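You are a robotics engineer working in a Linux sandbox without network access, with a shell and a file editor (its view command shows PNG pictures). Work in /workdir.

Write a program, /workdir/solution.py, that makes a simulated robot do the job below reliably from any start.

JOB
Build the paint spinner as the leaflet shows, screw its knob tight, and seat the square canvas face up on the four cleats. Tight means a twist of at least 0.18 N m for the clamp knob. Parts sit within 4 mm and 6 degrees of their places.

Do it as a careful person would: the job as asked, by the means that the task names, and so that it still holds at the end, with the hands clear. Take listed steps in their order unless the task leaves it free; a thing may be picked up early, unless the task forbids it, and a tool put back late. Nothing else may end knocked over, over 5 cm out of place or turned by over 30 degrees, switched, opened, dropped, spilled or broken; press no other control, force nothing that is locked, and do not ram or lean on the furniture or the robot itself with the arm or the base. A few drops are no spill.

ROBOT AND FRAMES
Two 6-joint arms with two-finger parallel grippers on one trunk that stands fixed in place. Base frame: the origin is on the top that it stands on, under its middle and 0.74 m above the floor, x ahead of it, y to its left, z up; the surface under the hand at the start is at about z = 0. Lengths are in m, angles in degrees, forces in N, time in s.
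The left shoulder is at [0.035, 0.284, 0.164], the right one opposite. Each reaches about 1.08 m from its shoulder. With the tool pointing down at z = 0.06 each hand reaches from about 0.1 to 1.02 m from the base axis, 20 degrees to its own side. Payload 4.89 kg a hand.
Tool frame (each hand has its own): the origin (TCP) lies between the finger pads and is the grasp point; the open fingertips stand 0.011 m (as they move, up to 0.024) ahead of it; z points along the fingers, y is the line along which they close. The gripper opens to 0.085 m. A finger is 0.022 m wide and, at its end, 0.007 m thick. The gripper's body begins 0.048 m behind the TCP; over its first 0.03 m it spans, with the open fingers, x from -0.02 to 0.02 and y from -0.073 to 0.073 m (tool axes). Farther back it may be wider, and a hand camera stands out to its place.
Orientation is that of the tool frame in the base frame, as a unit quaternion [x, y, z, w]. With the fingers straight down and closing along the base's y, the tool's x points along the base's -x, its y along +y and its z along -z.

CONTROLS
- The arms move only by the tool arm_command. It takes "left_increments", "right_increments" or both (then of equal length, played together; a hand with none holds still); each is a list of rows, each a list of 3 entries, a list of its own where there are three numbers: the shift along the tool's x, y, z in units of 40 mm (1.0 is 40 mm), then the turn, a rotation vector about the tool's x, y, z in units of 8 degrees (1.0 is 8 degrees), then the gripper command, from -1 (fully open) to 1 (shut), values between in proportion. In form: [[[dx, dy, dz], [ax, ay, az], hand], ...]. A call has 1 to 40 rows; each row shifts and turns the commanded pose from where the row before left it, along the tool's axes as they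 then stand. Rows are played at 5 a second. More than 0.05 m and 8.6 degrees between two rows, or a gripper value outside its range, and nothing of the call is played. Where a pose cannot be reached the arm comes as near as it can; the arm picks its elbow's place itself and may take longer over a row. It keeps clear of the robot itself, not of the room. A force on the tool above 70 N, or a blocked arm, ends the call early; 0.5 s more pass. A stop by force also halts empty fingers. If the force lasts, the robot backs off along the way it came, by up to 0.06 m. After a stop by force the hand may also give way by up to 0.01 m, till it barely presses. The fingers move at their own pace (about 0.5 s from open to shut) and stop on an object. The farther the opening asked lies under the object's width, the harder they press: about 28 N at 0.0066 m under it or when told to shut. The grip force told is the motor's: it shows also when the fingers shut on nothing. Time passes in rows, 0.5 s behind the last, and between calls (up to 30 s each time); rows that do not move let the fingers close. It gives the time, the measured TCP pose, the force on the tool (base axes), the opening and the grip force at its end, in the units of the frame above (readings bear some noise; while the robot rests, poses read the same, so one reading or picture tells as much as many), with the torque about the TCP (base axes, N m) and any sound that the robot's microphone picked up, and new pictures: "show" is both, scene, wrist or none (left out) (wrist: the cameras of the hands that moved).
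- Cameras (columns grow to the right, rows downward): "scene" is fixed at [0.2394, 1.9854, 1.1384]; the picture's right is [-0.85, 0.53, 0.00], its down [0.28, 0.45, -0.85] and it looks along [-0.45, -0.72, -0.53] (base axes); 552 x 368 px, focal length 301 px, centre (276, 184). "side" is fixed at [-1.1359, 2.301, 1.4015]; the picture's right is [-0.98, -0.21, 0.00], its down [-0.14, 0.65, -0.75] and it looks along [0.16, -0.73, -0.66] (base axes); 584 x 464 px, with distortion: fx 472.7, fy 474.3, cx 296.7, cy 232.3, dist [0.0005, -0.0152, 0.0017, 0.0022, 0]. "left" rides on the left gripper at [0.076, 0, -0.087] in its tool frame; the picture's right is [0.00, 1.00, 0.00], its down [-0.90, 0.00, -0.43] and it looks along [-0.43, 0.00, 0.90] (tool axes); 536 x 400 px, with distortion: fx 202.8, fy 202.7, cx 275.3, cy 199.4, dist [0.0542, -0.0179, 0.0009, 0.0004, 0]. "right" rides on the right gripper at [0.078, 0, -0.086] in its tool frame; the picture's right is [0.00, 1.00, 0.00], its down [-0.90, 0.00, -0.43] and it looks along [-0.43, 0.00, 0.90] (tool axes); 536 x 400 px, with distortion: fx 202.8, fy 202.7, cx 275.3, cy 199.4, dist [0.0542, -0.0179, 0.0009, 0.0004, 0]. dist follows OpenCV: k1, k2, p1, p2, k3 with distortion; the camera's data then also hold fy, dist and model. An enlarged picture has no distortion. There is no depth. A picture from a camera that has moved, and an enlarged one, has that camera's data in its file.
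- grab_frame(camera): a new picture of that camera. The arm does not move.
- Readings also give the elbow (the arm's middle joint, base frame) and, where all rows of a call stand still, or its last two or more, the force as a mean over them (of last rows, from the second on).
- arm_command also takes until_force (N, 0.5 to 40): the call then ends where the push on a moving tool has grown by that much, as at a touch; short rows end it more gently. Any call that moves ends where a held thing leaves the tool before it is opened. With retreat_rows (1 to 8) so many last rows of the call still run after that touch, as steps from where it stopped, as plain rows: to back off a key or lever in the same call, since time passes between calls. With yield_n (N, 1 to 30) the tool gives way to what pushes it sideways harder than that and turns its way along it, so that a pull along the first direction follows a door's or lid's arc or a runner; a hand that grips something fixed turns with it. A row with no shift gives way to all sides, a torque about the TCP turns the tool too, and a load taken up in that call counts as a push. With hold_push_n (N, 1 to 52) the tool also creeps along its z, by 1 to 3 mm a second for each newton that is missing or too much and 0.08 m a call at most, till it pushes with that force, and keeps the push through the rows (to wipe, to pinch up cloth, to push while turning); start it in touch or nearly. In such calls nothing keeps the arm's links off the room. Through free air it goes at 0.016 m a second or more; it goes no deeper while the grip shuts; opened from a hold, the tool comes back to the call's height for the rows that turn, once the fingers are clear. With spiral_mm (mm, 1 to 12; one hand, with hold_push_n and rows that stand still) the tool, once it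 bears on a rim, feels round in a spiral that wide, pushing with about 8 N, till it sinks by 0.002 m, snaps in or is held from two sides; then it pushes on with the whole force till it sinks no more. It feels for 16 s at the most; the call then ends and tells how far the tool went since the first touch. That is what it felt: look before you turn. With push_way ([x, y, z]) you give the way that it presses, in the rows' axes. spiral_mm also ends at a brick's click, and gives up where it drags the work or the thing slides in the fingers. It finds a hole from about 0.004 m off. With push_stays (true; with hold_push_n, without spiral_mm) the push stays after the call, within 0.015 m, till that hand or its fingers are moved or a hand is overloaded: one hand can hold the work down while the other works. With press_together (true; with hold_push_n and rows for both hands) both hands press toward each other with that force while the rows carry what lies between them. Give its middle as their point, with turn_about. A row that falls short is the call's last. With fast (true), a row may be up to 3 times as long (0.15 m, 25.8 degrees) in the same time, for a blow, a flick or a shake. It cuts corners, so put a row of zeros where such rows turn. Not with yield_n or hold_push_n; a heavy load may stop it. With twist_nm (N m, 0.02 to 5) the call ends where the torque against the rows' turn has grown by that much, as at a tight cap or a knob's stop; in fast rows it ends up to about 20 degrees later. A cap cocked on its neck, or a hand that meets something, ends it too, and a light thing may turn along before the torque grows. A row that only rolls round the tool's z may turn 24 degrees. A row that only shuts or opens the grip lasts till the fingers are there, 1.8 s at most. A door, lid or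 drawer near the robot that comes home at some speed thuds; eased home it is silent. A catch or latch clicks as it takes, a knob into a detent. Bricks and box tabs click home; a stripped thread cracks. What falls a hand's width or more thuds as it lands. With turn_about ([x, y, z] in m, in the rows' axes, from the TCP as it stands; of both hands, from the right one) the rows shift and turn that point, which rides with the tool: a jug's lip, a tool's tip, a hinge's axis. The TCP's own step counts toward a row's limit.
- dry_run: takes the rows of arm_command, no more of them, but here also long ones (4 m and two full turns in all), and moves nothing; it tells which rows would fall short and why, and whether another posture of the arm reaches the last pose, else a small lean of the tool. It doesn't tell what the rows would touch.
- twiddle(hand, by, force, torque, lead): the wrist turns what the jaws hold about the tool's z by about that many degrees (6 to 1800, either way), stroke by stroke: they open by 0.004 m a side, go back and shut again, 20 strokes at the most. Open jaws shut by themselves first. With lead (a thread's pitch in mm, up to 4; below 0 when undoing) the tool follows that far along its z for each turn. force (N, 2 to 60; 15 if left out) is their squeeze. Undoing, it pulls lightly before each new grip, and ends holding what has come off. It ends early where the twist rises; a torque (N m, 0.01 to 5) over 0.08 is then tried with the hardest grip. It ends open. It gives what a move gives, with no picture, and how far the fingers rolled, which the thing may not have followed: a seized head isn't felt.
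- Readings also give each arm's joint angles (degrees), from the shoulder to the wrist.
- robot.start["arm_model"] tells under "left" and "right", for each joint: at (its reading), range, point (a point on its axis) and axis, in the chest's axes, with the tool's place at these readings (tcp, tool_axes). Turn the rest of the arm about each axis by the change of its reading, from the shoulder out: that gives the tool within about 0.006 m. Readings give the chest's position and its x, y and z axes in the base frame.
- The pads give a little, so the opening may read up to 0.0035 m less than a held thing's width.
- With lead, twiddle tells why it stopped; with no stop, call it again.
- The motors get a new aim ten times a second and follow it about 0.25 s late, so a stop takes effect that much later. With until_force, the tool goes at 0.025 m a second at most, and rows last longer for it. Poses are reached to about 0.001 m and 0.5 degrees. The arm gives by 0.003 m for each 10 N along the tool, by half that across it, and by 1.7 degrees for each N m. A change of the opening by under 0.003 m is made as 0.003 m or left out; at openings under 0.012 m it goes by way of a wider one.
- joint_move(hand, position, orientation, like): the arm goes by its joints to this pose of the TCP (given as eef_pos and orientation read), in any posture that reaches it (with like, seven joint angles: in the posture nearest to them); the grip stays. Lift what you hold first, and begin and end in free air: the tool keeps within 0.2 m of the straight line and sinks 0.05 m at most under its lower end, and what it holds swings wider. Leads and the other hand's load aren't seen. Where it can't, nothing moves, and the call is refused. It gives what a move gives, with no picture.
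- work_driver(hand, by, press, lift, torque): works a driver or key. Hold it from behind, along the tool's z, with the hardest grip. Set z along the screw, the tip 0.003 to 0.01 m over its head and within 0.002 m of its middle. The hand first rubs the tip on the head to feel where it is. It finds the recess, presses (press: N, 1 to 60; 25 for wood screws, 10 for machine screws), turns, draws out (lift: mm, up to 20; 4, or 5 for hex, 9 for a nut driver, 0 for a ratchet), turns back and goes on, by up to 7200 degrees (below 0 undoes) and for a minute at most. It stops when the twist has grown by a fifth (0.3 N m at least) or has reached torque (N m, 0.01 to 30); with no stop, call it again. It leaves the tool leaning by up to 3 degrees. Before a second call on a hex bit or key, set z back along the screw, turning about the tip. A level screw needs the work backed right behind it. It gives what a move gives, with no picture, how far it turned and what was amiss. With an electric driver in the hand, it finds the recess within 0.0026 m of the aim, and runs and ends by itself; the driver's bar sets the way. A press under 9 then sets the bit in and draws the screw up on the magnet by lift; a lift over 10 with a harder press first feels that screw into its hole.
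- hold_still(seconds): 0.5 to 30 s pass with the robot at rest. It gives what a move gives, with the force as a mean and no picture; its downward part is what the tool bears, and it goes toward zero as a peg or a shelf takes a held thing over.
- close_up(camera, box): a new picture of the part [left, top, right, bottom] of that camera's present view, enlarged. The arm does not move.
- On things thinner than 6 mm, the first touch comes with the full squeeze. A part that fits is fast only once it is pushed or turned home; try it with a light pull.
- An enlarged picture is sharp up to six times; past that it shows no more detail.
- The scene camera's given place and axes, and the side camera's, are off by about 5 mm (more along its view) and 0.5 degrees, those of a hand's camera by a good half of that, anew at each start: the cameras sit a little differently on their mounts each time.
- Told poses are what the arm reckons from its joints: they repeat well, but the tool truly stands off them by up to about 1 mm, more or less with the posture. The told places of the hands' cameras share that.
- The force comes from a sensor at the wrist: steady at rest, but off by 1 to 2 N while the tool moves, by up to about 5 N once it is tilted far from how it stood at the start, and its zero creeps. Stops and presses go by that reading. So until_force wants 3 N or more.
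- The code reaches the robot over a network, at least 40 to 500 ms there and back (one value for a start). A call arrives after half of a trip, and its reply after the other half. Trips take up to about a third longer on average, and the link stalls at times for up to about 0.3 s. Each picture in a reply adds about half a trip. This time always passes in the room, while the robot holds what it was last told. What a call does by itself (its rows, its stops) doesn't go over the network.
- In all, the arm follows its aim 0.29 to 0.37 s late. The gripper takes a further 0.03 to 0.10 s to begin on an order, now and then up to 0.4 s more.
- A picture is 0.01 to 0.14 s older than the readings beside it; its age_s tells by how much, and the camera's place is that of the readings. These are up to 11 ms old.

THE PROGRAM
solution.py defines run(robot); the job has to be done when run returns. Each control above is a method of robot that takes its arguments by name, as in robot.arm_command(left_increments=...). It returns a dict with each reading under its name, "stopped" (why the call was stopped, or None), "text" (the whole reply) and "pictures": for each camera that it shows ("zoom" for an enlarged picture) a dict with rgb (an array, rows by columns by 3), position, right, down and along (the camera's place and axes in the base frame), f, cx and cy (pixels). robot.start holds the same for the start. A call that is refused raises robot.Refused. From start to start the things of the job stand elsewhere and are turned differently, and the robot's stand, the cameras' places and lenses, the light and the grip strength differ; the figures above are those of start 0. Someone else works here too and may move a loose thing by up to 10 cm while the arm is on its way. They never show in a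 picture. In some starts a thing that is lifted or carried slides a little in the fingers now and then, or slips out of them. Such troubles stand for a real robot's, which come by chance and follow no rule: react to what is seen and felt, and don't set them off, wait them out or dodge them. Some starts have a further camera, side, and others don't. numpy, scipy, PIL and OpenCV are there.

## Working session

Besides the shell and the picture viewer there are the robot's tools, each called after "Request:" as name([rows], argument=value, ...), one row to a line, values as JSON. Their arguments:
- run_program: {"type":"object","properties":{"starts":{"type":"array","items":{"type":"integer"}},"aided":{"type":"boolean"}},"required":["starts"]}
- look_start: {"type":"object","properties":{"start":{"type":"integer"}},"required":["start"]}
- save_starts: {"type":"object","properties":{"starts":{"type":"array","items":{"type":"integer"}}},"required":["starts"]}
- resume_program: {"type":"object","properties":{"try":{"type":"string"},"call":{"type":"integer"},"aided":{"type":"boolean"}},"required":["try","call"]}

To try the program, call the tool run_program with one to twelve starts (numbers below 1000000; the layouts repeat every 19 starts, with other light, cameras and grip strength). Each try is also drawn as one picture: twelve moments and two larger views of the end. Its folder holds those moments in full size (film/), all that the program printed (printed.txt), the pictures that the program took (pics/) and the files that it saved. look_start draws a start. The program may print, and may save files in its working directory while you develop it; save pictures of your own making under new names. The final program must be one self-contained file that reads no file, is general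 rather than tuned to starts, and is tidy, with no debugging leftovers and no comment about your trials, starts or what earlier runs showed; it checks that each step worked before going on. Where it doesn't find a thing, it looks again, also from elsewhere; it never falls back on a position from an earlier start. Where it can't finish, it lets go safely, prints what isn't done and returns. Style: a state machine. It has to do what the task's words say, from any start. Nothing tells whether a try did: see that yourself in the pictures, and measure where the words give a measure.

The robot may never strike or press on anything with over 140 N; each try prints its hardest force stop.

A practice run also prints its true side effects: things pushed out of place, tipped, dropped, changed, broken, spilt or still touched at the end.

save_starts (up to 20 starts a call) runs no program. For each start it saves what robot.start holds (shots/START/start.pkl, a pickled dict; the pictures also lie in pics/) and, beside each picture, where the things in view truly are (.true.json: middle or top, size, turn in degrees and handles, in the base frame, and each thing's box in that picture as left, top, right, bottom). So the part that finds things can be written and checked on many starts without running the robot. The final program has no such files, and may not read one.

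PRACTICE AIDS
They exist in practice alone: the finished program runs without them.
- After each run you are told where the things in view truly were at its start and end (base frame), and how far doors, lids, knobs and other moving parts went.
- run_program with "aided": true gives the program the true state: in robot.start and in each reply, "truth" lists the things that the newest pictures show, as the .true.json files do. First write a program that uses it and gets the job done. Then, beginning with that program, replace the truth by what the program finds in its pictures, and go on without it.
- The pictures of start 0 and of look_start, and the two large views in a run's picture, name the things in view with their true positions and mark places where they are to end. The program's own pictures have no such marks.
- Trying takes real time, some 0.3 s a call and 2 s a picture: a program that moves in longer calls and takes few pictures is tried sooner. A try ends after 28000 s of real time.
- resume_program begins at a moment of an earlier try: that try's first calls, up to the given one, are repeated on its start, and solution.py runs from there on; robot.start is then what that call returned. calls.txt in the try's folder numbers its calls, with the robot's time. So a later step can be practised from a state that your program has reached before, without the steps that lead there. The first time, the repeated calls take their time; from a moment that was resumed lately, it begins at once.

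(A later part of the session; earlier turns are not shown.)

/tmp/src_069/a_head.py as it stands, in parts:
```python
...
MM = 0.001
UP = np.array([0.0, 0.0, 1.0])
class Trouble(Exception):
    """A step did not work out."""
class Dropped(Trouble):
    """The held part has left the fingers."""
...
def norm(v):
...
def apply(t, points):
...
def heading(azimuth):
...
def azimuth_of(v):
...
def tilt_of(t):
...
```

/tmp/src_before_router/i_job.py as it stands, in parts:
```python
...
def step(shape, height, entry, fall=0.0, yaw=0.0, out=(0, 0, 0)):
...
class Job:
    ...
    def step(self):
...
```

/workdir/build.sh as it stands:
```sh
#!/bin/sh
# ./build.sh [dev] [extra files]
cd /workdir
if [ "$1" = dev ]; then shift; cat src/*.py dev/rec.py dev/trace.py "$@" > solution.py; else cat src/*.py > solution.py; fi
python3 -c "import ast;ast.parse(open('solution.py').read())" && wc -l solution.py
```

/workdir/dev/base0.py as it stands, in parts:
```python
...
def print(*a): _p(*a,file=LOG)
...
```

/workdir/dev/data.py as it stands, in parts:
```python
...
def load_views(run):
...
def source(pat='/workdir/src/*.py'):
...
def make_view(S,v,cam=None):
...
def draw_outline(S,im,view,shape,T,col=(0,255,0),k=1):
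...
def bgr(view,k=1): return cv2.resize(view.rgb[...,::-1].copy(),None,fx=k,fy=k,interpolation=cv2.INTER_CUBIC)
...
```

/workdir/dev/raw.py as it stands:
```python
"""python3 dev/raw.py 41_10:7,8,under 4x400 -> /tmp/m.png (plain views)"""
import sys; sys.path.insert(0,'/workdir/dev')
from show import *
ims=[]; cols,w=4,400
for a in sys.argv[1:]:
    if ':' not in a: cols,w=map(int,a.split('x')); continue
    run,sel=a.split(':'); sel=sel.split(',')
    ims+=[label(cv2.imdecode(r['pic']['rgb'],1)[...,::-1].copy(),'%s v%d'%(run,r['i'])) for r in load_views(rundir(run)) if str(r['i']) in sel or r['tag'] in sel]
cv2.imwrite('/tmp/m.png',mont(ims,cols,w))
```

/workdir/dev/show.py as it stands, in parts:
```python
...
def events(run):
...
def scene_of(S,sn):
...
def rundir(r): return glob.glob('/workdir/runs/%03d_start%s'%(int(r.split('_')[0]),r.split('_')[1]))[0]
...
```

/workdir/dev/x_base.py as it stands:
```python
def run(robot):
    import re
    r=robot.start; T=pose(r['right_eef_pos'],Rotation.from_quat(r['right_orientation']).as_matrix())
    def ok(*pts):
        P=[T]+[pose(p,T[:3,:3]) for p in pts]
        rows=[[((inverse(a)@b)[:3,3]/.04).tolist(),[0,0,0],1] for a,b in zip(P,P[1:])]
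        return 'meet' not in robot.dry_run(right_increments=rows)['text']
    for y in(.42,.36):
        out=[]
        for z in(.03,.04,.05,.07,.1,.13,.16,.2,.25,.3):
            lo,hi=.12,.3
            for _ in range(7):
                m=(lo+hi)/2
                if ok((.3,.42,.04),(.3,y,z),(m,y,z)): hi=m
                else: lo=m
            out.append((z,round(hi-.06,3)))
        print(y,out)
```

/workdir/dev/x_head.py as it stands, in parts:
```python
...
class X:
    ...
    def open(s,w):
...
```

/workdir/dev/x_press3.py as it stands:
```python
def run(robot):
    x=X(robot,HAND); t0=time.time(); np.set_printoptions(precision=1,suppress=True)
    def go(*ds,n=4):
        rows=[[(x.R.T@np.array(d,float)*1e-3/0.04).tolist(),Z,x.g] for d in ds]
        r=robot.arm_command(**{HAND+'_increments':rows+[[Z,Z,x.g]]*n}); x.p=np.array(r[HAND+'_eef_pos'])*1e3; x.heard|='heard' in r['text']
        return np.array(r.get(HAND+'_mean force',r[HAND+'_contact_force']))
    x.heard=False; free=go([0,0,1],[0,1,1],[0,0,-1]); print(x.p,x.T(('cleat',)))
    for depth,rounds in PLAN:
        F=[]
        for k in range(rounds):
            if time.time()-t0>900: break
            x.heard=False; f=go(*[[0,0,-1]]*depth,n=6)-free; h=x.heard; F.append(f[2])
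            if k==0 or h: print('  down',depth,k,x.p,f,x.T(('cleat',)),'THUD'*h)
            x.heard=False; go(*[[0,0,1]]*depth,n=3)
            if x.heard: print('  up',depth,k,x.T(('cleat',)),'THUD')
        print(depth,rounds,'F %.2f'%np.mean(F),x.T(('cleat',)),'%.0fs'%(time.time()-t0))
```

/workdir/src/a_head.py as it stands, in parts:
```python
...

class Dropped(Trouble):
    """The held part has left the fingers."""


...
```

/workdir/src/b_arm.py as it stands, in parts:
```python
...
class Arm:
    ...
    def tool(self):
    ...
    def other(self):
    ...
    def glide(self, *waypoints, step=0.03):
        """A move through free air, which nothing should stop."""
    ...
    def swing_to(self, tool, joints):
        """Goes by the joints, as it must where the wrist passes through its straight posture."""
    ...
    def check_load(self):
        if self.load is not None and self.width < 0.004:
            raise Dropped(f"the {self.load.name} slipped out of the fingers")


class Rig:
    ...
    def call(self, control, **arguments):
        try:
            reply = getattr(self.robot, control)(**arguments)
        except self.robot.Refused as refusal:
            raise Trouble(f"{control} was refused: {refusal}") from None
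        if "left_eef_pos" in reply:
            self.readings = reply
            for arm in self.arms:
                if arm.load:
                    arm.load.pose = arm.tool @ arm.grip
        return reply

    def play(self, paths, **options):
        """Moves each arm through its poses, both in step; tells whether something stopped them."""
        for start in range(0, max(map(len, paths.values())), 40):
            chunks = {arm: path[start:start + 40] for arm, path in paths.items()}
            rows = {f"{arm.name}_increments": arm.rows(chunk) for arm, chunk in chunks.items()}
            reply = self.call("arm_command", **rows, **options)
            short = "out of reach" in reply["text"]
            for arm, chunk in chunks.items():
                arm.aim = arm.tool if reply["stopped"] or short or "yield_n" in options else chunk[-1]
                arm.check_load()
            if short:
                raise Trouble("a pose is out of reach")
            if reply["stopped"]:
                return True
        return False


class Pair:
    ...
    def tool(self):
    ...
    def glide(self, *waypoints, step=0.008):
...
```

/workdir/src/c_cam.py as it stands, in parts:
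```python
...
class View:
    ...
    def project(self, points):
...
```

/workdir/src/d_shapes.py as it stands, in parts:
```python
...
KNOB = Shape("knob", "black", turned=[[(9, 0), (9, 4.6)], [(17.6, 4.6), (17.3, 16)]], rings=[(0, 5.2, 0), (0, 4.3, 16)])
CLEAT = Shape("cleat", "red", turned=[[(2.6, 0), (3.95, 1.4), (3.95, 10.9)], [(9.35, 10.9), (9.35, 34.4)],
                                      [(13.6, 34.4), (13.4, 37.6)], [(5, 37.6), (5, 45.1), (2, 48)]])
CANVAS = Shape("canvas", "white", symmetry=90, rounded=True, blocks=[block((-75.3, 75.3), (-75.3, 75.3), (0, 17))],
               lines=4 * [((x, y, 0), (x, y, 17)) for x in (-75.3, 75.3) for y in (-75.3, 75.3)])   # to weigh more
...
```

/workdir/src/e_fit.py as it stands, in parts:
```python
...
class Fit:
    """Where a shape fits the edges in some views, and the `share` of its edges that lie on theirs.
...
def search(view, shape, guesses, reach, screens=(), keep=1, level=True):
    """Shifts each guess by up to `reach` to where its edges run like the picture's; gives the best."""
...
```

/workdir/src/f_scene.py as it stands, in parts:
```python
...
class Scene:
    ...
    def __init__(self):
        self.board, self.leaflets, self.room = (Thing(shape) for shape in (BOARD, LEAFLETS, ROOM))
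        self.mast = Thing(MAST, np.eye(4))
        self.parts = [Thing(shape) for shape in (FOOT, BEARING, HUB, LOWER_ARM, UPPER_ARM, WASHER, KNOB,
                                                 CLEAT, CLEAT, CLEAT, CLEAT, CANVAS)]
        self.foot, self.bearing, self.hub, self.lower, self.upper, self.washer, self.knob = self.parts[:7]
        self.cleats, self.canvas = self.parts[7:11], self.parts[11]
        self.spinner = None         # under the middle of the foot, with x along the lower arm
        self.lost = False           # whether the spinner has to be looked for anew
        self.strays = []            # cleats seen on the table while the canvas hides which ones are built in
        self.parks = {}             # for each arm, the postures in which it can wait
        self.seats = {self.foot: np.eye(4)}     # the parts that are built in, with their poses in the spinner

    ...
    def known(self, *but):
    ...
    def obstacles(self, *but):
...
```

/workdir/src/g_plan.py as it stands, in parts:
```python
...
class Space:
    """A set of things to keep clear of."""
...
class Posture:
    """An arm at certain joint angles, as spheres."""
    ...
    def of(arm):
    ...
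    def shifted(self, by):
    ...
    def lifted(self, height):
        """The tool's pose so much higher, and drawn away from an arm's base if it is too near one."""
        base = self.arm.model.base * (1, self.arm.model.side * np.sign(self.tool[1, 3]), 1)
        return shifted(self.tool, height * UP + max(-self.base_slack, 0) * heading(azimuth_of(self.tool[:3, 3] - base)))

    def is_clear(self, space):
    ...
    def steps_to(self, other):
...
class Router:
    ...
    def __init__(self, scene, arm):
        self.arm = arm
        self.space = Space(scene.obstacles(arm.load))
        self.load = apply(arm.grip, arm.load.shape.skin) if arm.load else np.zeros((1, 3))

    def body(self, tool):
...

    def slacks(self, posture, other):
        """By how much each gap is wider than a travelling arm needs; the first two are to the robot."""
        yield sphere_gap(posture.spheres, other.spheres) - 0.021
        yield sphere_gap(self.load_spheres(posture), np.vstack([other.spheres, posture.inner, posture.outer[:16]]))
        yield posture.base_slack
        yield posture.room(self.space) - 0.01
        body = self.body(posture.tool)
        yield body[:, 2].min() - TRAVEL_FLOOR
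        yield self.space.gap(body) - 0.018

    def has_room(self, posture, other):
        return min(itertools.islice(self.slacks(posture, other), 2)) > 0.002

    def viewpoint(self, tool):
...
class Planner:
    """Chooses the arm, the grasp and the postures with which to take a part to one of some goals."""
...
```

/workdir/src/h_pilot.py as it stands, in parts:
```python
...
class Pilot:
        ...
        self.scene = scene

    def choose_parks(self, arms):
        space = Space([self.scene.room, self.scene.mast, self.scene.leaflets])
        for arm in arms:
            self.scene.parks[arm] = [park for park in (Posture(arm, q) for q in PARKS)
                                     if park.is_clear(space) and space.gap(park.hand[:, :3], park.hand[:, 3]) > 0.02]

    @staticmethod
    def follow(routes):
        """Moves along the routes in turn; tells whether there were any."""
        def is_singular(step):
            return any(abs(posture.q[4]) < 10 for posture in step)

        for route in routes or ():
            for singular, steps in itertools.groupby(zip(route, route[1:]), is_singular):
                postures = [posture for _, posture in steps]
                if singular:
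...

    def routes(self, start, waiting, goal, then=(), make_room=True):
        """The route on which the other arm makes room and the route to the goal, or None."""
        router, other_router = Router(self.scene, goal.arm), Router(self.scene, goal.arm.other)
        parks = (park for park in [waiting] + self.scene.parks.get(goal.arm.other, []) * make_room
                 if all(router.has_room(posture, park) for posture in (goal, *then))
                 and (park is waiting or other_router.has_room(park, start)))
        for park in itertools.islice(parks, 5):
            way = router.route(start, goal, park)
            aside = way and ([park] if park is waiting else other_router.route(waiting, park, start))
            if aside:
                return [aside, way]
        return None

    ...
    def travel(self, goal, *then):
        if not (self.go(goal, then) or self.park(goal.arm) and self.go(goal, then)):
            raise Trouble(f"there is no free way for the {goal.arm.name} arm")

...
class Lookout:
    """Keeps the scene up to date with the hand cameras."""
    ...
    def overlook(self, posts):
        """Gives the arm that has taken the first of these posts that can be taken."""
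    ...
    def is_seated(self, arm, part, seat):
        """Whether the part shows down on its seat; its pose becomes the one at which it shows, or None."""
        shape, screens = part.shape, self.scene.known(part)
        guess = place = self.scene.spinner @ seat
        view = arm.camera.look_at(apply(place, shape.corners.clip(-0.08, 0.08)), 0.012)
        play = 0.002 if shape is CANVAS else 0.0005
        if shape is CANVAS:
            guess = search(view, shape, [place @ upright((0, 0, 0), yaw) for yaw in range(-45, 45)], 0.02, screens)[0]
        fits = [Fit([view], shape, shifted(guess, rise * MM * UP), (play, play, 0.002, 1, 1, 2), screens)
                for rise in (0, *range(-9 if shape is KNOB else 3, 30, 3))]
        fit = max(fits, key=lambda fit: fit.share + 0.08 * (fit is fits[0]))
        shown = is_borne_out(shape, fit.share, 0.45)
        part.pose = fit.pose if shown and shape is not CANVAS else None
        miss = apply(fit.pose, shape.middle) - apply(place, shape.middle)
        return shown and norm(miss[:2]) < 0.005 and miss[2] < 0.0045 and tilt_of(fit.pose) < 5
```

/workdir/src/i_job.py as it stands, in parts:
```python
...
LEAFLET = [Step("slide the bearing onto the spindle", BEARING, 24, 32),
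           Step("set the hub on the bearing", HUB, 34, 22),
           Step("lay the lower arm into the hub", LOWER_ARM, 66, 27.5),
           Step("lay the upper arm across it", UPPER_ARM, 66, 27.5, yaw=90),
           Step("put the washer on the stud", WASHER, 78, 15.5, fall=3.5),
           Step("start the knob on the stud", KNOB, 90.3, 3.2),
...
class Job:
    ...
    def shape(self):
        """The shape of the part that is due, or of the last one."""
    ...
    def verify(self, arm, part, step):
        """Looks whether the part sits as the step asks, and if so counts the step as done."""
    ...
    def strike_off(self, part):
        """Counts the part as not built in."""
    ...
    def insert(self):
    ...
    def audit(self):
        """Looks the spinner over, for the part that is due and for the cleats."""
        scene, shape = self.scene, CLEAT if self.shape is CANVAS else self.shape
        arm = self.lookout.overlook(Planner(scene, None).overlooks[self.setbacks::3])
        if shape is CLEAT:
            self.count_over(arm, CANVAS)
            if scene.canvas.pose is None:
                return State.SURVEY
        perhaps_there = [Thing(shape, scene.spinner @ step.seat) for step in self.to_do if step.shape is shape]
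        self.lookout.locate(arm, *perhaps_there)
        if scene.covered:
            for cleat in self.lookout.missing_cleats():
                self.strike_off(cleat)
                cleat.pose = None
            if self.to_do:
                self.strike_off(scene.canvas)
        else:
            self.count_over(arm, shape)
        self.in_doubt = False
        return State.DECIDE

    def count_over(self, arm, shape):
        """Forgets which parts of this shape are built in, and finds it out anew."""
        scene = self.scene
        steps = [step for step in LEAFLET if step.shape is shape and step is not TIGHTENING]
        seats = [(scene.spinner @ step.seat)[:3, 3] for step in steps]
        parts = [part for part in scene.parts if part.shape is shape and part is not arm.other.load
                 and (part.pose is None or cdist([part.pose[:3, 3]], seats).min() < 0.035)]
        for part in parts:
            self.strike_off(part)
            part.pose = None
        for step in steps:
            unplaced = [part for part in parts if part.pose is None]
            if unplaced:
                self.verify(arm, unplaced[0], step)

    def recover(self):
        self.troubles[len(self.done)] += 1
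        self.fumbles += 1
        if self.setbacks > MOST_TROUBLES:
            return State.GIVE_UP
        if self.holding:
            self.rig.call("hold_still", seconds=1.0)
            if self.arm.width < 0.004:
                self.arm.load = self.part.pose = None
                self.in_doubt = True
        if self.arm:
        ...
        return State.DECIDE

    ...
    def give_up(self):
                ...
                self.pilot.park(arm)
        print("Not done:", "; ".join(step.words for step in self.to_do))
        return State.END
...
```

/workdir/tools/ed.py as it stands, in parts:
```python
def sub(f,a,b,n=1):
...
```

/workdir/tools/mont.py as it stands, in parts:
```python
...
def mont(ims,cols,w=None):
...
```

Request:
resume_program(try="071_start85", call=55)

```text
start 85: the program ran to its end; ended at 150 s after 140 calls; force stops 0; side effects: sp bearing is still touched; picture: runs/072_start85/film.png
truly, at the start (base frame, m): spinner foot middle [0.402, 0.075, 0.037], turned -179.0 degrees; thrust bearing middle [0.174, 0.421, 0.014], turned -111.0 degrees; spinner hub middle [0.203, 0.095, 0.039], turned -47.0 degrees; lower arm middle [0.295, 0.33, 0.015], turned -90.0 degrees; upper arm middle [0.393, 0.343, 0.015], turned 107.0 degrees; brass washer middle [0.195, -0.115, 0.019], turned -90.0 degrees; canvas cleat middle [0.285, -0.033, 0.033], turned 169.0 degrees; canvas cleat middle [0.311, -0.34, 0.033], turned 146.0 degrees; canvas cleat middle [0.325, -0.219, 0.033], turned -151.0 degrees; canvas cleat middle [0.324, -0.292, 0.033], turned -167.0 degrees; square canvas middle [0.39, -0.185, 0.085], turned -90.0 degrees; clamp knob middle [0.106, 0.086, 0.008], turned 102.0 degrees; spinner leaflet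 middle [0.585, 0.057, 0.133], turned -90.0 degrees; spinner board middle [0.305, 0.065, 0.017], turned -90.0 degrees; mailer leaflet middle [0.574, 0.585, 0.133], turned -90.0 degrees
truly, at the end (base frame, m): spinner foot middle [0.402, 0.075, 0.037], turned -179.0 degrees; thrust bearing middle [0.177, 0.421, 0.018], turned -111.0 degrees; spinner hub middle [0.203, 0.095, 0.039], turned -47.0 degrees; lower arm middle [0.295, 0.33, 0.015], turned -90.0 degrees; upper arm middle [0.393, 0.343, 0.015], turned 107.0 degrees; brass washer middle [0.195, -0.115, 0.019], turned -90.0 degrees; canvas cleat middle [0.285, -0.033, 0.033], turned 169.0 degrees; canvas cleat middle [0.311, -0.34, 0.033], turned 146.0 degrees; canvas cleat middle [0.325, -0.219, 0.033], turned -151.0 degrees; canvas cleat middle [0.324, -0.292, 0.033], turned -167.0 degrees; square canvas middle [0.39, -0.185, 0.085], turned -90.0 degrees; clamp knob middle [0.106, 0.086, 0.008], turned 102.0 degrees; spinner board middle [0.305, 0.065, 0.017], turned -90.0 degrees; mailer leaflet middle [0.574, 0.585, 0.133], turned -90.0 degrees
0.42 [(0.03, 0.061), (0.04, 0.061), (0.05, 0.061), (0.07, 0.061), (0.1, 0.061), (0.13, 0.061), (0.16, 0.061), (0.2, 0.061), (0.25, 0.061), (0.3, 0.061)]
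0.36 [(0.03, 0.061), (0.04, 0.061), (0.05, 0.061), (0.07, 0.061), (0.1, 0.061), (0.13, 0.061), (0.16, 0.061), (0.2, 0.061), (0.25, 0.061), (0.3, 0.061)]
```

```bash
cd /workdir && python3 - <<'E'
s=open('dev/x_base.py').read()
s=s.replace("        return 'meet' not in robot.dry_run(right_increments=rows)['text']\n","        t=robot.dry_run(right_increments=rows)['text']; k=re.sub(r'[-\\d.]+','',t)\n        if k not in seen and len(seen)<3: seen.add(k); print(t[:260])\n        return 'short' not in t\n").replace("    import re\n","    import re; seen=set()\n").replace("(.42,.36)","(.42,)")
open('dev/x_base.py','w').write(s)
E
./build.sh dev dev/x_base.py
```

```text
2632 solution.py
```

Request:
resume_program(try="071_start85", call=55)

```text
start 85: the program ran to its end; ended at 132 s after 70 calls; force stops 0; side effects: sp bearing is still touched; picture: runs/073_start85/film.png
truly, at the start (base frame, m): spinner foot middle [0.402, 0.075, 0.037], turned -179.0 degrees; thrust bearing middle [0.174, 0.421, 0.014], turned -111.0 degrees; spinner hub middle [0.203, 0.095, 0.039], turned -47.0 degrees; lower arm middle [0.295, 0.33, 0.015], turned -90.0 degrees; upper arm middle [0.393, 0.343, 0.015], turned 107.0 degrees; brass washer middle [0.195, -0.115, 0.019], turned -90.0 degrees; canvas cleat middle [0.285, -0.033, 0.033], turned 169.0 degrees; canvas cleat middle [0.311, -0.34, 0.033], turned 146.0 degrees; canvas cleat middle [0.325, -0.219, 0.033], turned -151.0 degrees; canvas cleat middle [0.324, -0.292, 0.033], turned -167.0 degrees; square canvas middle [0.39, -0.185, 0.085], turned -90.0 degrees; clamp knob middle [0.106, 0.086, 0.008], turned 102.0 degrees; spinner leaflet middle [0.585, 0.057, 0.133], turned -90.0 degrees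; spinner board middle [0.305, 0.065, 0.017], turned -90.0 degrees; mailer leaflet middle [0.574, 0.585, 0.133], turned -90.0 degrees
truly, at the end (base frame, m): spinner foot middle [0.402, 0.075, 0.037], turned -179.0 degrees; thrust bearing middle [0.177, 0.421, 0.018], turned -111.0 degrees; spinner hub middle [0.203, 0.095, 0.039], turned -47.0 degrees; lower arm middle [0.295, 0.33, 0.015], turned -90.0 degrees; upper arm middle [0.393, 0.343, 0.015], turned 107.0 degrees; brass washer middle [0.195, -0.115, 0.019], turned -90.0 degrees; canvas cleat middle [0.285, -0.033, 0.033], turned 169.0 degrees; canvas cleat middle [0.311, -0.34, 0.033], turned 146.0 degrees; canvas cleat middle [0.325, -0.219, 0.033], turned -151.0 degrees; canvas cleat middle [0.324, -0.292, 0.033], turned -167.0 degrees; square canvas middle [0.39, -0.185, 0.085], turned -90.0 degrees; clamp knob middle [0.106, 0.086, 0.008], turned 102.0 degrees; spinner board middle [0.305, 0.065, 0.017], turned -90.0 degrees; mailer leaflet middle [0.574, 0.585, 0.133], turned -90.0 degrees
right hand would fall short: row 1, 2 (row 1: joint 3 at its end (1 is at the shoulder); short by 0.049 m and 0.0 degrees; another posture of the arm reaches the last pose)
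right hand would fall short: row 1, 2 (row 1: joint 3 at its end (1 is at the shoulder); short by 0.049 m and 0.0 degrees; no clear posture reaches the last pose from here; it does with the tool turned by [11.0, 0.0, -10.0] degrees about the base axes)
right hand would fall short: row 1, 2, 3 (row 1: joint 3 at its end (1 is at the shoulder); short by 0.049 m and 0.0 degrees; no clear posture reaches the last pose from here; it does with the tool turned by [23.0, 1.0, -19.0] degrees about the base axes)
0.42 [(0.03, 0.24), (0.04, 0.24), (0.05, 0.24), (0.07, 0.24), (0.1, 0.24), (0.13, 0.24), (0.16, 0.24), (0.2, 0.24), (0.25, 0.24), (0.3, 0.24)]
```

```bash
cd /workdir && sed -i -e 's/lo,hi=.12,.3/lo,hi=.12,.235/' -e 's/ok((.3,.42,.04),(.3,y,z)/ok((.235,.42,.04),(.235,y,z)/' -e 's/len(seen)<3/len(seen)<2/' -e 's/t\[:260\]/t[:140]/' dev/x_base.py && ./build.sh dev dev/x_base.py
```

```text
2632 solution.py
```

Request:
resume_program(try="071_start85", call=55)

```text
start 85: the program ran to its end; ended at 132 s after 70 calls; force stops 0; side effects: sp bearing is still touched; picture: runs/074_start85/film.png
truly, at the start (base frame, m): spinner foot middle [0.402, 0.075, 0.037], turned -179.0 degrees; thrust bearing middle [0.174, 0.421, 0.014], turned -111.0 degrees; spinner hub middle [0.203, 0.095, 0.039], turned -47.0 degrees; lower arm middle [0.295, 0.33, 0.015], turned -90.0 degrees; upper arm middle [0.393, 0.343, 0.015], turned 107.0 degrees; brass washer middle [0.195, -0.115, 0.019], turned -90.0 degrees; canvas cleat middle [0.285, -0.033, 0.033], turned 169.0 degrees; canvas cleat middle [0.311, -0.34, 0.033], turned 146.0 degrees; canvas cleat middle [0.325, -0.219, 0.033], turned -151.0 degrees; canvas cleat middle [0.324, -0.292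, 0.033], turned -167.0 degrees; square canvas middle [0.39, -0.185, 0.085], turned -90.0 degrees; clamp knob middle [0.106, 0.086, 0.008], turned 102.0 degrees; spinner leaflet middle [0.585, 0.057, 0.133], turned -90.0 degrees; spinner board middle [0.305, 0.065, 0.017], turned -90.0 degrees; mailer leaflet middle [0.574, 0.585, 0.133], turned -90.0 degrees
truly, at the end (base frame, m): spinner foot middle [0.402, 0.075, 0.037], turned -179.0 degrees; thrust bearing middle [0.177, 0.421, 0.018], turned -111.0 degrees; spinner hub middle [0.203, 0.095, 0.039], turned -47.0 degrees; lower arm middle [0.295, 0.33, 0.015], turned -90.0 degrees; upper arm middle [0.393, 0.343, 0.015], turned 107.0 degrees; brass washer middle [0.195, -0.115, 0.019], turned -90.0 degrees; canvas cleat middle [0.285, -0.033, 0.033], turned 169.0 degrees; canvas cleat middle [0.311, -0.34, 0.033], turned 146.0 degrees; canvas cleat middle [0.325, -0.219, 0.033], turned -151.0 degrees; canvas cleat middle [0.324, -0.292, 0.033], turned -167.0 degrees; square canvas middle [0.39, -0.185, 0.085], turned -90.0 degrees; clamp knob middle [0.106, 0.086, 0.008], turned 102.0 degrees; spinner board middle [0.305, 0.065, 0.017], turned -90.0 degrees; mailer leaflet middle [0.574, 0.585, 0.133], turned -90.0 degrees
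every row is in reach
right hand would fall short: row 3 (row 3: the arm would meet the robot's body; short by 0.028 m and 0.0 degrees; no clear posture reaches t
0.42 [(0.03, 0.114), (0.04, 0.123), (0.05, 0.126), (0.07, 0.126), (0.1, 0.175), (0.13, 0.175), (0.16, 0.175), (0.2, 0.175), (0.25, 0.175), (0.3, 0.175)]
```

```bash
cd /workdir && cat > /tmp/e.py <<'E'
from ed import *
sub('src/a_head.py','''class Dropped(Trouble):
    """The held part has left the fingers."""
''','''class Balked(Trouble):
    """The robot would not make a move, or not all of it."""
''')
f='src/b_arm.py'
sub(f,'raise Dropped(','raise Trouble(')
sub(f,'raise Trouble(f"{control} was refused','raise Balked(f"{control} was refused')
sub(f,'raise Trouble("a pose is out of reach")','raise Balked("a pose is out of reach")')
sub('src/f_scene.py','''        self.seats = {self.foot''','''        self.balks = []             # postures that the robot would not take, each with that of the other arm
        self.seats = {self.foot''')
f='src/g_plan.py'
sub(f,'''        return shifted(self.tool, height * UP + max(-self.base_slack, 0) * heading(azimuth_of(self.tool[:3, 3] - base)))
''','''        away = heading(azimuth_of(self.tool[:3, 3] - base))
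        return shifted(self.tool, height * (UP + 1.5 * away * (self.base_slack < 0)))
''')
sub(f,'''        self.arm = arm
        self.space = Space(scene.obstacles(arm.load))
''','''        self.arm = arm
        self.balks = [balk for balk in scene.balks if balk[0].arm is arm]
        self.space = Space(scene.obstacles(arm.load))
''')
sub(f,'''    def slacks(self, posture, other):''','''    def steps_from_balks(self, posture, other):
        return min((max(posture.steps_to(own), other.steps_to(others)) for own, others in self.balks), default=np.inf)

    def slacks(self, posture, other):''')
sub(f,'''        yield posture.base_slack
''','''        yield posture.base_slack
        yield 0.03 * min(self.steps_from_balks(posture, other) - 4, 1)
''')
sub(f,'''        return min(itertools.islice(self.slacks(posture, other), 2)) > 0.002
''','''        slack = min(itertools.islice(self.slacks(posture, other), 2))
        return slack > 0.002 and self.steps_from_balks(posture, other) > 1
''')
f='src/h_pilot.py'
s=open(f).read(); a=s.index('    @staticmethod\n    def follow'); z=s.index('    def routes(self')
s=s[:a]+'''    def follow(self, routes):
        """Moves along the routes in turn; tells whether there were any."""
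        def is_singular(step):
            return any(abs(posture.q[4]) < 10 for posture in step)

        for route in routes or ():
            for singular, steps in itertools.groupby(zip(route, route[1:]), is_singular):
                befores, afters = zip(*steps)
                self.pass_through(befores[:1] + (afters[-1:] if singular else afters), singular)
        return bool(routes)

    def pass_through(self, postures, by_joints):
        """Where the robot balks, the arm backs off the way it came, and later routes keep away from there."""
        arm = postures[0].arm
        try:
            if by_joints:
                arm.swing_to(postures[-1].tool, postures[-1].q)
            else:
                arm.glide(*[posture.tool for posture in postures[1:]], step=0.045)
        except Balked:
            here = Posture(arm, arm.joints)
            passed = int(np.argmin([here.steps_to(posture) for posture in postures[:-1]]))
            self.scene.balks.append((postures[passed + 1], Posture.of(arm.other)))
            arm.glide(*[posture.tool for posture in postures[passed::-1][:3]])
            raise

'''+s[z:]; open(f,'w').write(s)
sub('src/i_job.py','''"; ".join(step.words for step in self.to_do))''','''"; ".join(step.words for step in self.to_do) or "the last check of the finished spinner")''')
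E
PYTHONPATH=tools python3 /tmp/e.py; grep -n Dropped src/*.py dev/*.py | head -3
awk '/^TROUBLE/{f=1} f{print} /not found/{exit}' runs/071_start71/log.txt | sed -e "s/{'until_force': \([0-9]*\)}/uf\1/" -e "s/, ('canvas.*//" -e "s/'cleat', //g" -e 's/ \[ *[-0-9]*\. .*//' | grep -v "hold_st\|^RECOVER\|  feel\|^PLAN\|^APPROACH\|^SURVEY\|^GRASP\|^CHECK\|uf5\|uf12\|hole v" | cut -c1-125
```

```text
TROUBLE approach the cleat is not where it was
    plan left detour cost 3.8+1.7 lean 29/29 w 35
    inspect v114 sh 0.70 True cleat [ 339.4 -179.    16.1] t81 y-62 
TROUBLE approach the cleat lies otherwise than it seemed to
TROUBLE plan there is no way to take hold of the cleat
     [(([143, 261, 11], 81))
    plan right  cost 4.6+3.3 lean 31/49 w 27
    inspect v123 sh 0.88 True cleat
CARRY cleat #407 t860 cpu45
    gauge v124 sh 0.90  cleat [116.1 251.3  61.3] t80 y-162 d [-0.1 -0.5  0.6] r [-0.6  0.4 -0.7] w 26.8
INSERT cleat #409 t865 cpu46
    locate v125 sh 0.39 EXC hub [329.1 -56.8  72.8] t0 y133 
TROUBLE insert the spinner has moved or turned
CARRY cleat #411 t868 cpu47
    gauge v126 sh 0.94  cleat [260.7 -65.7 133. ] t0 y-85 d [-0.1  0.7  0.2] r [-0.1 -0.1 -0.1] w 26.8
INSERT cleat #413 t872 cpu47
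    locate v127 sh 0.61  hub [330.2 -57.9  72.8] t0 y132 
    gauge v128 sh 0.97  cleat [ 376.3 -108.   134.5] t0 y-137 d [-0.1 -0.5  0.1] r [-0.1  0.1 -0.2] w 26.8
    locate v131 sh 0.59  hub [330.7 -57.8  72.8] t0 y134 
    is_seated v132 sh 0.94 True cleat [ 378.9 -108.8  101. ] t0 y-46 
AUDIT canvas #436 t901 cpu48
    locate v133 sh 0.56  hub [331.1 -58.7  72.8] t0 y133 
    is_seated v134 sh 0.06 False cleat None 
    is_seated v135 sh 0.85 True cleat [ 378.7 -108.9   99.7] t0 y-47 
    is_seated v136 sh 0.86 True cleat [ 279.7 -105.4   99. ] t1 y-137 
    is_seated v137 sh 0.13 False cleat None 
     [(([340, -179, 20], 80)), (None)
AUDIT cleat #486 t975 cpu50
    locate v156 sh 0.67  hub [331.5 -58.7  72.8] t0 y133 
    is_seated v157 sh 0.06 False cleat None 
    is_seated v158 sh 0.85 True cleat [ 379.1 -109.    99.9] t0 y-47 
    is_seated v159 sh 0.84 True cleat [ 280.1 -105.6   98.9] t1 y-137 
    is_seated v160 sh 0.13 False cleat None 
    plan right detour cost 1.7+0.2 lean 0/0 w 31
    inspect v161 sh 0.83 True cleat [ 338.9 -178.9   20.9] t80 y-67 
SET_ASIDE cleat #499 t996 cpu53
  #501 arm_com right uf4 [0.3257, 0.1432, 0.0357] F [1.2, 0.8, 0.2] w 0.0268 TOUCH 
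    plan right  cost 2.7+3.2 lean 30/49 w 27
    inspect v162 sh 0.90 True cleat [327.9 144.   20.7] t81 y-167 
TROUBLE approach the cleat lies otherwise than it seemed to
    plan right  cost 2.7+3.2 lean 30/49 w 27
    inspect v163 sh 0.89 True cleat
CARRY cleat #514 t1027 cpu54
    gauge v164 sh 0.97  cleat [328.3 143.5  70.3] t75 y-171 d [ 0.3 -0.6  1. ] r [-0.4  5.2 -0.4] w 26.4
INSERT cleat #516 t1033 cpu55
    locate v165 sh 0.65  hub [331.8 -58.9  72.8] t0 y134 
    gauge v166 sh 0.96  cleat [282.2  -8.5 135.1] t0 y-137 d [0.3 0.3 0.3] r [-0.1  0.1 -0.1] w 26.4
    locate v169 sh 0.66  hub [331.6 -59.   72.8] t0 y134 
    is_seated v170 sh 0.95 True cleat [282.8  -8.2 100.6] t1 y134 
TROUBLE survey not found: cleat
```

```bash
cd /workdir && awk '/^PLAN cleat/{f=1} f{print} /^TROUBLE/{exit}' runs/071_start71/log.txt | sed -e "s/, ('canvas.*//" -e "s/'cleat', //g" | grep "is_seated\|^AUDIT\|^CHECK\|^ *\[(\|locate.*v[89]" | cut -c1-110; echo; awk '/^INSERT cleat/{n++} n==4&&/feel|hole|gauge/{print} /^CHECK/&&n==4{exit}' runs/071_start71/log.txt | tail -7 | cut -c1-90; awk '/^INSERT cleat #413/{f=1} f&&/feel|hole|gauge/{print} /^CHECK/&&f{exit}' runs/071_start71/log.txt | tail -4 | cut -c1-90; OMP_NUM_THREADS=1 python3 dev/raw.py 71_71:85,88,90,125,131,133 6x260
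```

```text
CHECK cleat #217 t540 cpu24
    is_seated v65 sh 0.85 True cleat [ 337.8 -126.8  100.1] t0 y-85 
CHECK cleat #248 t592 cpu26
    is_seated v72 sh 0.84 True cleat [400.1 -53.6  99.5] t0 y4 
CHECK cleat #281 t650 cpu27
    is_seated v79 sh 0.89 True cleat [261.5 -62.6 100.8] t0 y-176 
    locate v82 sh 0.64  hub [331.4 -58.6  72.8] t0 y5 
CHECK cleat #317 t706 cpu30
    locate v87 sh 0.64  hub [331.4 -58.8  72.8] t0 y5 
    is_seated v88 sh 0.93 True cleat [325.1  11.4 100.5] t1 y95 
AUDIT canvas #319 t706 cpu30
    locate v89 sh 0.57  hub [331.6 -58.6  72.8] t0 y5 
    is_seated v90 sh 0.83 True cleat [400.6 -53.6  99.6] t0 y5 
    is_seated v91 sh 0.36 False cleat None 
    is_seated v92 sh 0.86 True cleat [324.8  11.6 100.9] t0 y95 
    is_seated v93 sh 0.87 True cleat [ 337.5 -127.   100. ] t0 y-85 
     [(([272, -37, 43], 0))

      feel [332.9  12.7 133.4] [0.19 1.07 0.01]
      feel [333.   12.6 132.1] [ 0.15  1.68 -0.16]
      feel [332.9  12.6 131.1] [ 0.09  1.88 -0.15]
      feel [332.9  12.5 130. ] [ 0.2   1.91 -0.03]
      feel [332.8  12.6 129.1] [ 0.07  1.7  -0.04]
      feel [332.9  12.6 128.1] [0.2  1.72 0.06]
      feel [332.9  12.7 128.8] [ 0.19  1.77 -0.15]
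      feel [ 387.7 -100.2  129.6] [-0.67  0.85 -0.14]
      feel [ 387.6 -100.   128.3] [-0.85  0.94 -0.12]
      feel [ 387.8 -100.   127.4] [-0.86  0.86  0.02]
      feel [ 387.6 -100.   126.1] [-0.84  0.78  0.  ]
```

View /tmp/m.png

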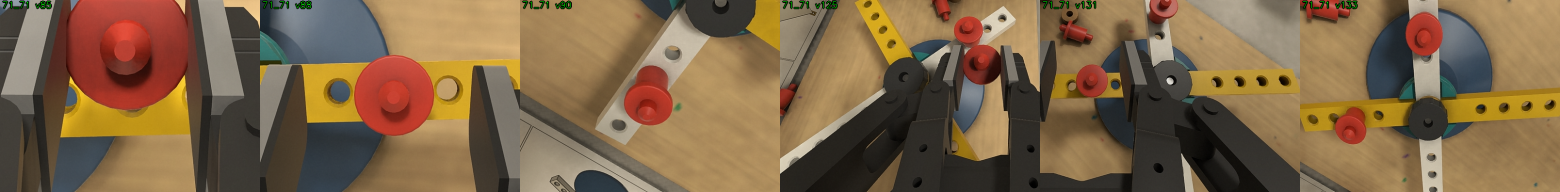

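```bash
cd /workdir && awk '/is_seated v93/{f=1} f{print} /^TROUBLE/{exit}' runs/071_start71/log.txt | cut -c1-150 | tail -n +4; OMP_NUM_THREADS=1 python3 dev/show.py 71_71:89,91,102,103,104,105 6x260
```

```text
PLAN cleat #369 t778 cpu32
    plan left  cost 2.2+0.5 lean 9/9 w 27 [ 47.  10. 127. 145.  84. -34.] [ 49.   6. 119. 133.  83. -42.]
APPROACH cleat #369 t778 cpu33
  #371 arm_com left {} [0.2723, -0.0334, 0.1199] F [-0.3, -0.4, 0.2] w 0.0364  ['heard: thud, thud']
    inspect v113 sh 0.70 False cleat [ 339.9 -178.2   20.7] t80 y-62 
TROUBLE approach the cleat is not where it was
```

View /tmp/m.png

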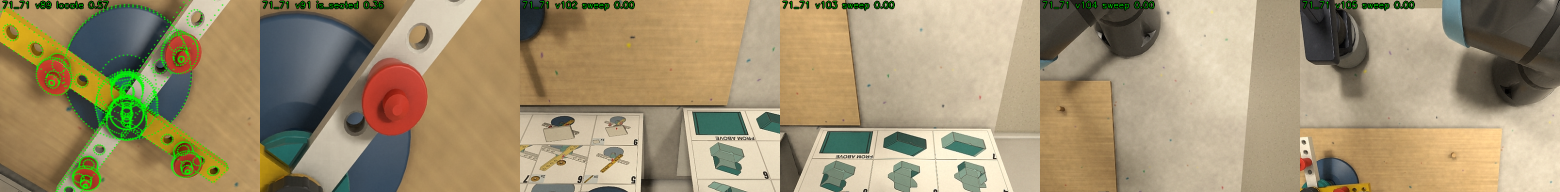

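```bash
cd /workdir && export OMP_NUM_THREADS=1; sed -n '/    def outline/,/^    def distance/p' src/d_shapes.py | sed -n 1,48p; cat > /tmp/v.py <<'E'
import sys; sys.path.insert(0,'/workdir/dev')
from show import *
S=source(); run=rundir('71_71'); e=[e for e in events(run) if e.get('v0')==91][0]; v=make_view(S,load_views(run)[91]); sc=scene_of(S,e['before']); P=sc.spinner@S.LEAFLET[8].seat
F=[S.Fit([v],S.CLEAT,S.shifted(P,r*1e-3*S.UP),(5e-4,5e-4,.002,1,1,2),sc.known()) for r in(0,3,6)]
G=S.Fit([v],S.CLEAT,S.search(v,S.CLEAT,[P],.003,sc.known())[0],(5e-4,5e-4,.002,1,1,2),sc.known())
for f in F+[G]: print(round(f.share,2),f.count,((S.apply(f.pose,S.CLEAT.middle)-S.apply(P,S.CLEAT.middle))*1e3).round(1),round(S.tilt_of(f.pose),1))
ims=[]
for T in(P,F[0].pose,G.pose):
    im=bgr(v); draw_outline(S,im,v,S.CLEAT,T); h,w=im.shape[:2]; ims.append(im[h//5:4*h//5,w//4:3*w//4].copy())
cv2.imwrite('/tmp/m.png',mont(ims,3,300))
E
python3 /tmp/v.py
```

```text
    def outline(self, eye):
        """The points of its edges that show from this eye, and the edges' directions, in its frame."""
        r, z, slope = self.flanks.T
        cosine = (r + slope * (eye[2] - z)) / max(norm(eye[:2]), 1e-6)
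        r, z, slope, cosine = (np.tile(v[np.abs(cosine) < 0.95], 2) for v in (r, z, slope, cosine))
        angle = np.arctan2(eye[1], eye[0]) + np.arccos(cosine) * np.repeat((-1, 1), len(r) // 2)
        rim = np.c_[np.cos(angle), np.sin(angle), 0 * angle]
        points = np.vstack([self.points, rim * r[:, None] + np.outer(z, UP)])
        tangents = np.vstack([self.tangents, unit(rim * slope[:, None] + UP)])
        shows = ~self.hides(points + 4 * MM * self.rounded * unit(points - eye), eye, -0.06 * MM)
        return points[shows], tangents[shows]

    def hides(self, points, eye, grown):
        hidden, rays = np.zeros(len(points), bool), unit(points - eye)
        for solid in self.solids:
            to = solid.middle - eye
            near = ~hidden & (to @ to - (rays @ to) ** 2 < (solid.radius + 2 * abs(grown)) ** 2)
            if near.any():
                hidden[near] = solid.hides(points[near], eye, grown)
        return hidden

    def distance(self, points):
    def outline(self, eye):
        pieces = []
        for thing in self.things:
            points, tangents = thing.shape.outline(apply(inverse(thing.pose), eye))
            piece = np.c_[apply(thing.pose, points), tangents @ thing.pose[:3, :3].T]
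            for other in self.things:
                if other is not thing:
                    piece = piece[~other.hides(piece[:, :3], eye, -0.06 * MM)]
            pieces.append(piece)
        return np.hsplit(np.vstack(pieces), 2)


def most_like(shape, place, model):
    """Of the poses in which a shape looks just as at `place`, the one turned most like `model`."""
    relative = place[:3, :3].T @ model[:3, :3]
    spin = np.degrees(np.arctan2(relative[1, 0] - relative[0, 1], relative[0, 0] + relative[1, 1]))
    return place @ upright((0, 0, 0), spin - wrap(spin, shape.symmetry) if shape.symmetry else spin)


def fingers_at(tool, opening):
    return Thing(finger_shape(int(np.clip(round(opening / MM), 0, 85))), tool)
0.22 132 [ 0.  -0.1  0.4] 0.2
0.3 144 [-0.6  0.5  4. ] 0.4
0.36 144 [-0.9  0.3  5.7] 0.2
0.86 131 [-1.2  2.6 -1.1] 0.2
```

View /tmp/m.png

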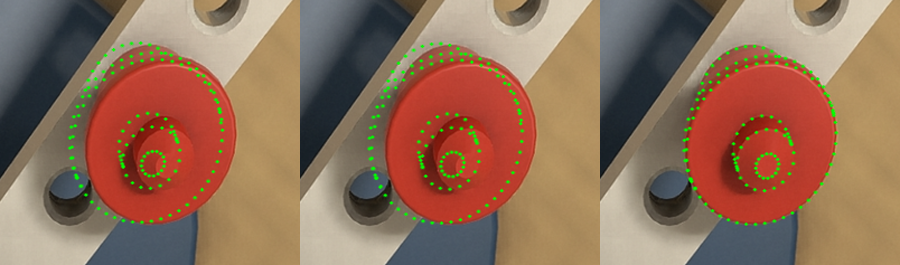

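```bash
cd /workdir && export OMP_NUM_THREADS=1 OPENBLAS_NUM_THREADS=1 && cat > /tmp/e.py <<'E'
from ed import *
sub('src/h_pilot.py','''        fits = [Fit([view], shape, shifted(guess, rise * MM * UP), (play, play, 0.002, 1, 1, 2), screens)
                for rise in (0, *range(-9 if shape is KNOB else 3, 30, 3))]
        fit = max(fits, key=lambda fit: fit.share + 0.08 * (fit is fits[0]))
''','''        guesses = [shifted(guess, rise * MM * UP) for rise in (0, *range(-9 if shape is KNOB else 3, 30, 3))]
        guesses.append(search(view, shape, [guess], 0.004, screens)[0])
        fits = [Fit([view], shape, guess, (play, play, 0.002, 1, 1, 2), screens) for guess in guesses]
        fit = max(fits, key=lambda fit: fit.share + 0.08 * (fit is fits[0]) - 0.08 * (fit is fits[-1]))
''')
f='src/i_job.py'
s=open(f).read(); a=s.index('        for part in parts:\n            self.strike_off(part)'); z=s.index('    def recover(self)')
s=s[:a]+'''        done_before = set(self.done)
        for part in parts:
            self.strike_off(part)
        self.share_out(arm, parts, steps)
        if done_before - self.done:
            eye = Posture.of(arm).eye
            posts = [post for post in Planner(scene, None).overlooks if norm(post.eye - eye) > 0.12]
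            arm = self.lookout.overlook(posts + [Posture.of(arm)])
            self.share_out(arm, parts, steps)
        return arm

    def share_out(self, arm, parts, steps):
        """Looks at the seat of each of these steps that is not done, for one of the parts that are not built in."""
        loose = [part for part in parts if part not in self.scene.seats]
        for part in loose:
            part.pose = None
        for step in steps:
            unplaced = [part for part in loose if part.pose is None]
            if unplaced and step not in self.done:
                self.verify(arm, unplaced[0], step)

'''+s[z:]; open(f,'w').write(s)
sub(f,'''"""Forgets which parts of this shape are built in, and finds it out anew."""''','''"""Finds out anew which parts of this shape are built in, with a second look from elsewhere if one seems
        to be gone; gives the arm that looked last."""''')
sub(f,'''            self.count_over(arm, CANVAS)''','''            arm = self.count_over(arm, CANVAS)''')
E
PYTHONPATH=tools python3 /tmp/e.py; cat > dev/t_seated.py <<'E'
"""python3 dev/t_seated.py 0|1 RUN...: replays the recorded seat checks and lists those whose outcome changes"""
import sys,types; sys.path.insert(0,'/workdir/dev')
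from show import *
S=source(); cv2.setNumThreads(1); n=0; low=[]; high=[]
for run in sorted(sum((glob.glob('/workdir/runs/%s_*'%r) for r in sys.argv[2:]),[]))[int(sys.argv[1])::2]:
    R=load_views(run)
    for e in [e for e in events(run) if e['kind']=='is_seated'][:34]:
        v=make_view(S,R[e['v0']]); sc=scene_of(S,e['before']); part=sc.parts[e['part']]; mid=np.array(v.rgb.shape[1::-1])/2
        steps=[s for s in S.LEAFLET if s.shape is part.shape and (part is not sc.knob or (s is S.TIGHTENING)==(part in sc.seats))]
        st=min(steps,key=lambda s:S.norm(v.project(S.apply(sc.spinner@s.seat,part.shape.middle))-mid))
        arm=types.SimpleNamespace(camera=types.SimpleNamespace(look_at=lambda *a:v)); r=S.Lookout.is_seated(types.SimpleNamespace(scene=sc),arm,part,st.seat); n+=1
        if bool(r)!=bool(e['result']) or (part.pose is None)!=(e['after']['poses'][e['part']] is None): print(run[-11:],e['v0'],part.name,e['result'],'->',r,part.pose is not None)
print(n,'checks')
E
(timeout 560 python3 dev/t_seated.py 0 054 069 070 071 > /tmp/a0 2>&1 & timeout 560 python3 dev/t_seated.py 1 054 069 070 071 > /tmp/a1 2>&1; wait); cat /tmp/a0 /tmp/a1 | tail; cat dev/x_go.py; grep -n "^PLAN canvas\|^AUDIT" runs/071_start73/log.txt runs/071_start85/log.txt | cut -c1-70
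```

```text
054_start36 147 canvas True -> True False
054_start36 148 canvas True -> True False
054_start38 107 canvas True -> True False
054_start38 108 canvas True -> True False
054_start40 96 canvas True -> True False
054_start40 97 canvas True -> True False
054_start42 108 canvas True -> True False
054_start42 109 canvas True -> True False
071_start71 91 cleat False -> True True
425 checks
def run(robot):
    job=restore(robot,RUN,CALL); job.in_doubt=STATE is State.AUDIT; job.start=lambda: STATE; job.run()
runs/071_start73/log.txt:227:AUDIT canvas #323 t734 cpu34
runs/071_start73/log.txt:233:PLAN canvas #329 t738 cpu35
runs/071_start73/log.txt:257:PLAN canvas #350 t791 cpu37
runs/071_start73/log.txt:287:AUDIT  #388 t873 cpu40
runs/071_start85/log.txt:290:AUDIT canvas #347 t830 cpu34
runs/071_start85/log.txt:296:PLAN canvas #353 t833 cpu35
runs/071_start85/log.txt:320:PLAN canvas #375 t893 cpu39
runs/071_start85/log.txt:350:AUDIT  #412 t973 cpu42
```

```bash
cd /workdir; ls; wc -l src/*.py; grep -v "canvas True -> True" /tmp/a0 /tmp/a1 | tail -30; awk 'length>120' src/*.py
```

```text
build.sh
dev
pics
runs
shots
solution.py
src
start0
tools
   138 src/a_head.py
   277 src/b_arm.py
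   139 src/c_cam.py
   249 src/d_shapes.py
   117 src/e_fit.py
   306 src/f_scene.py
   473 src/g_plan.py
   297 src/h_pilot.py
   560 src/i_job.py
  2556 total
/tmp/a0:070_start55 33 hub False -> True True
/tmp/a0:435 checks
/tmp/a1:071_start71 91 cleat False -> True True
/tmp/a1:425 checks
```

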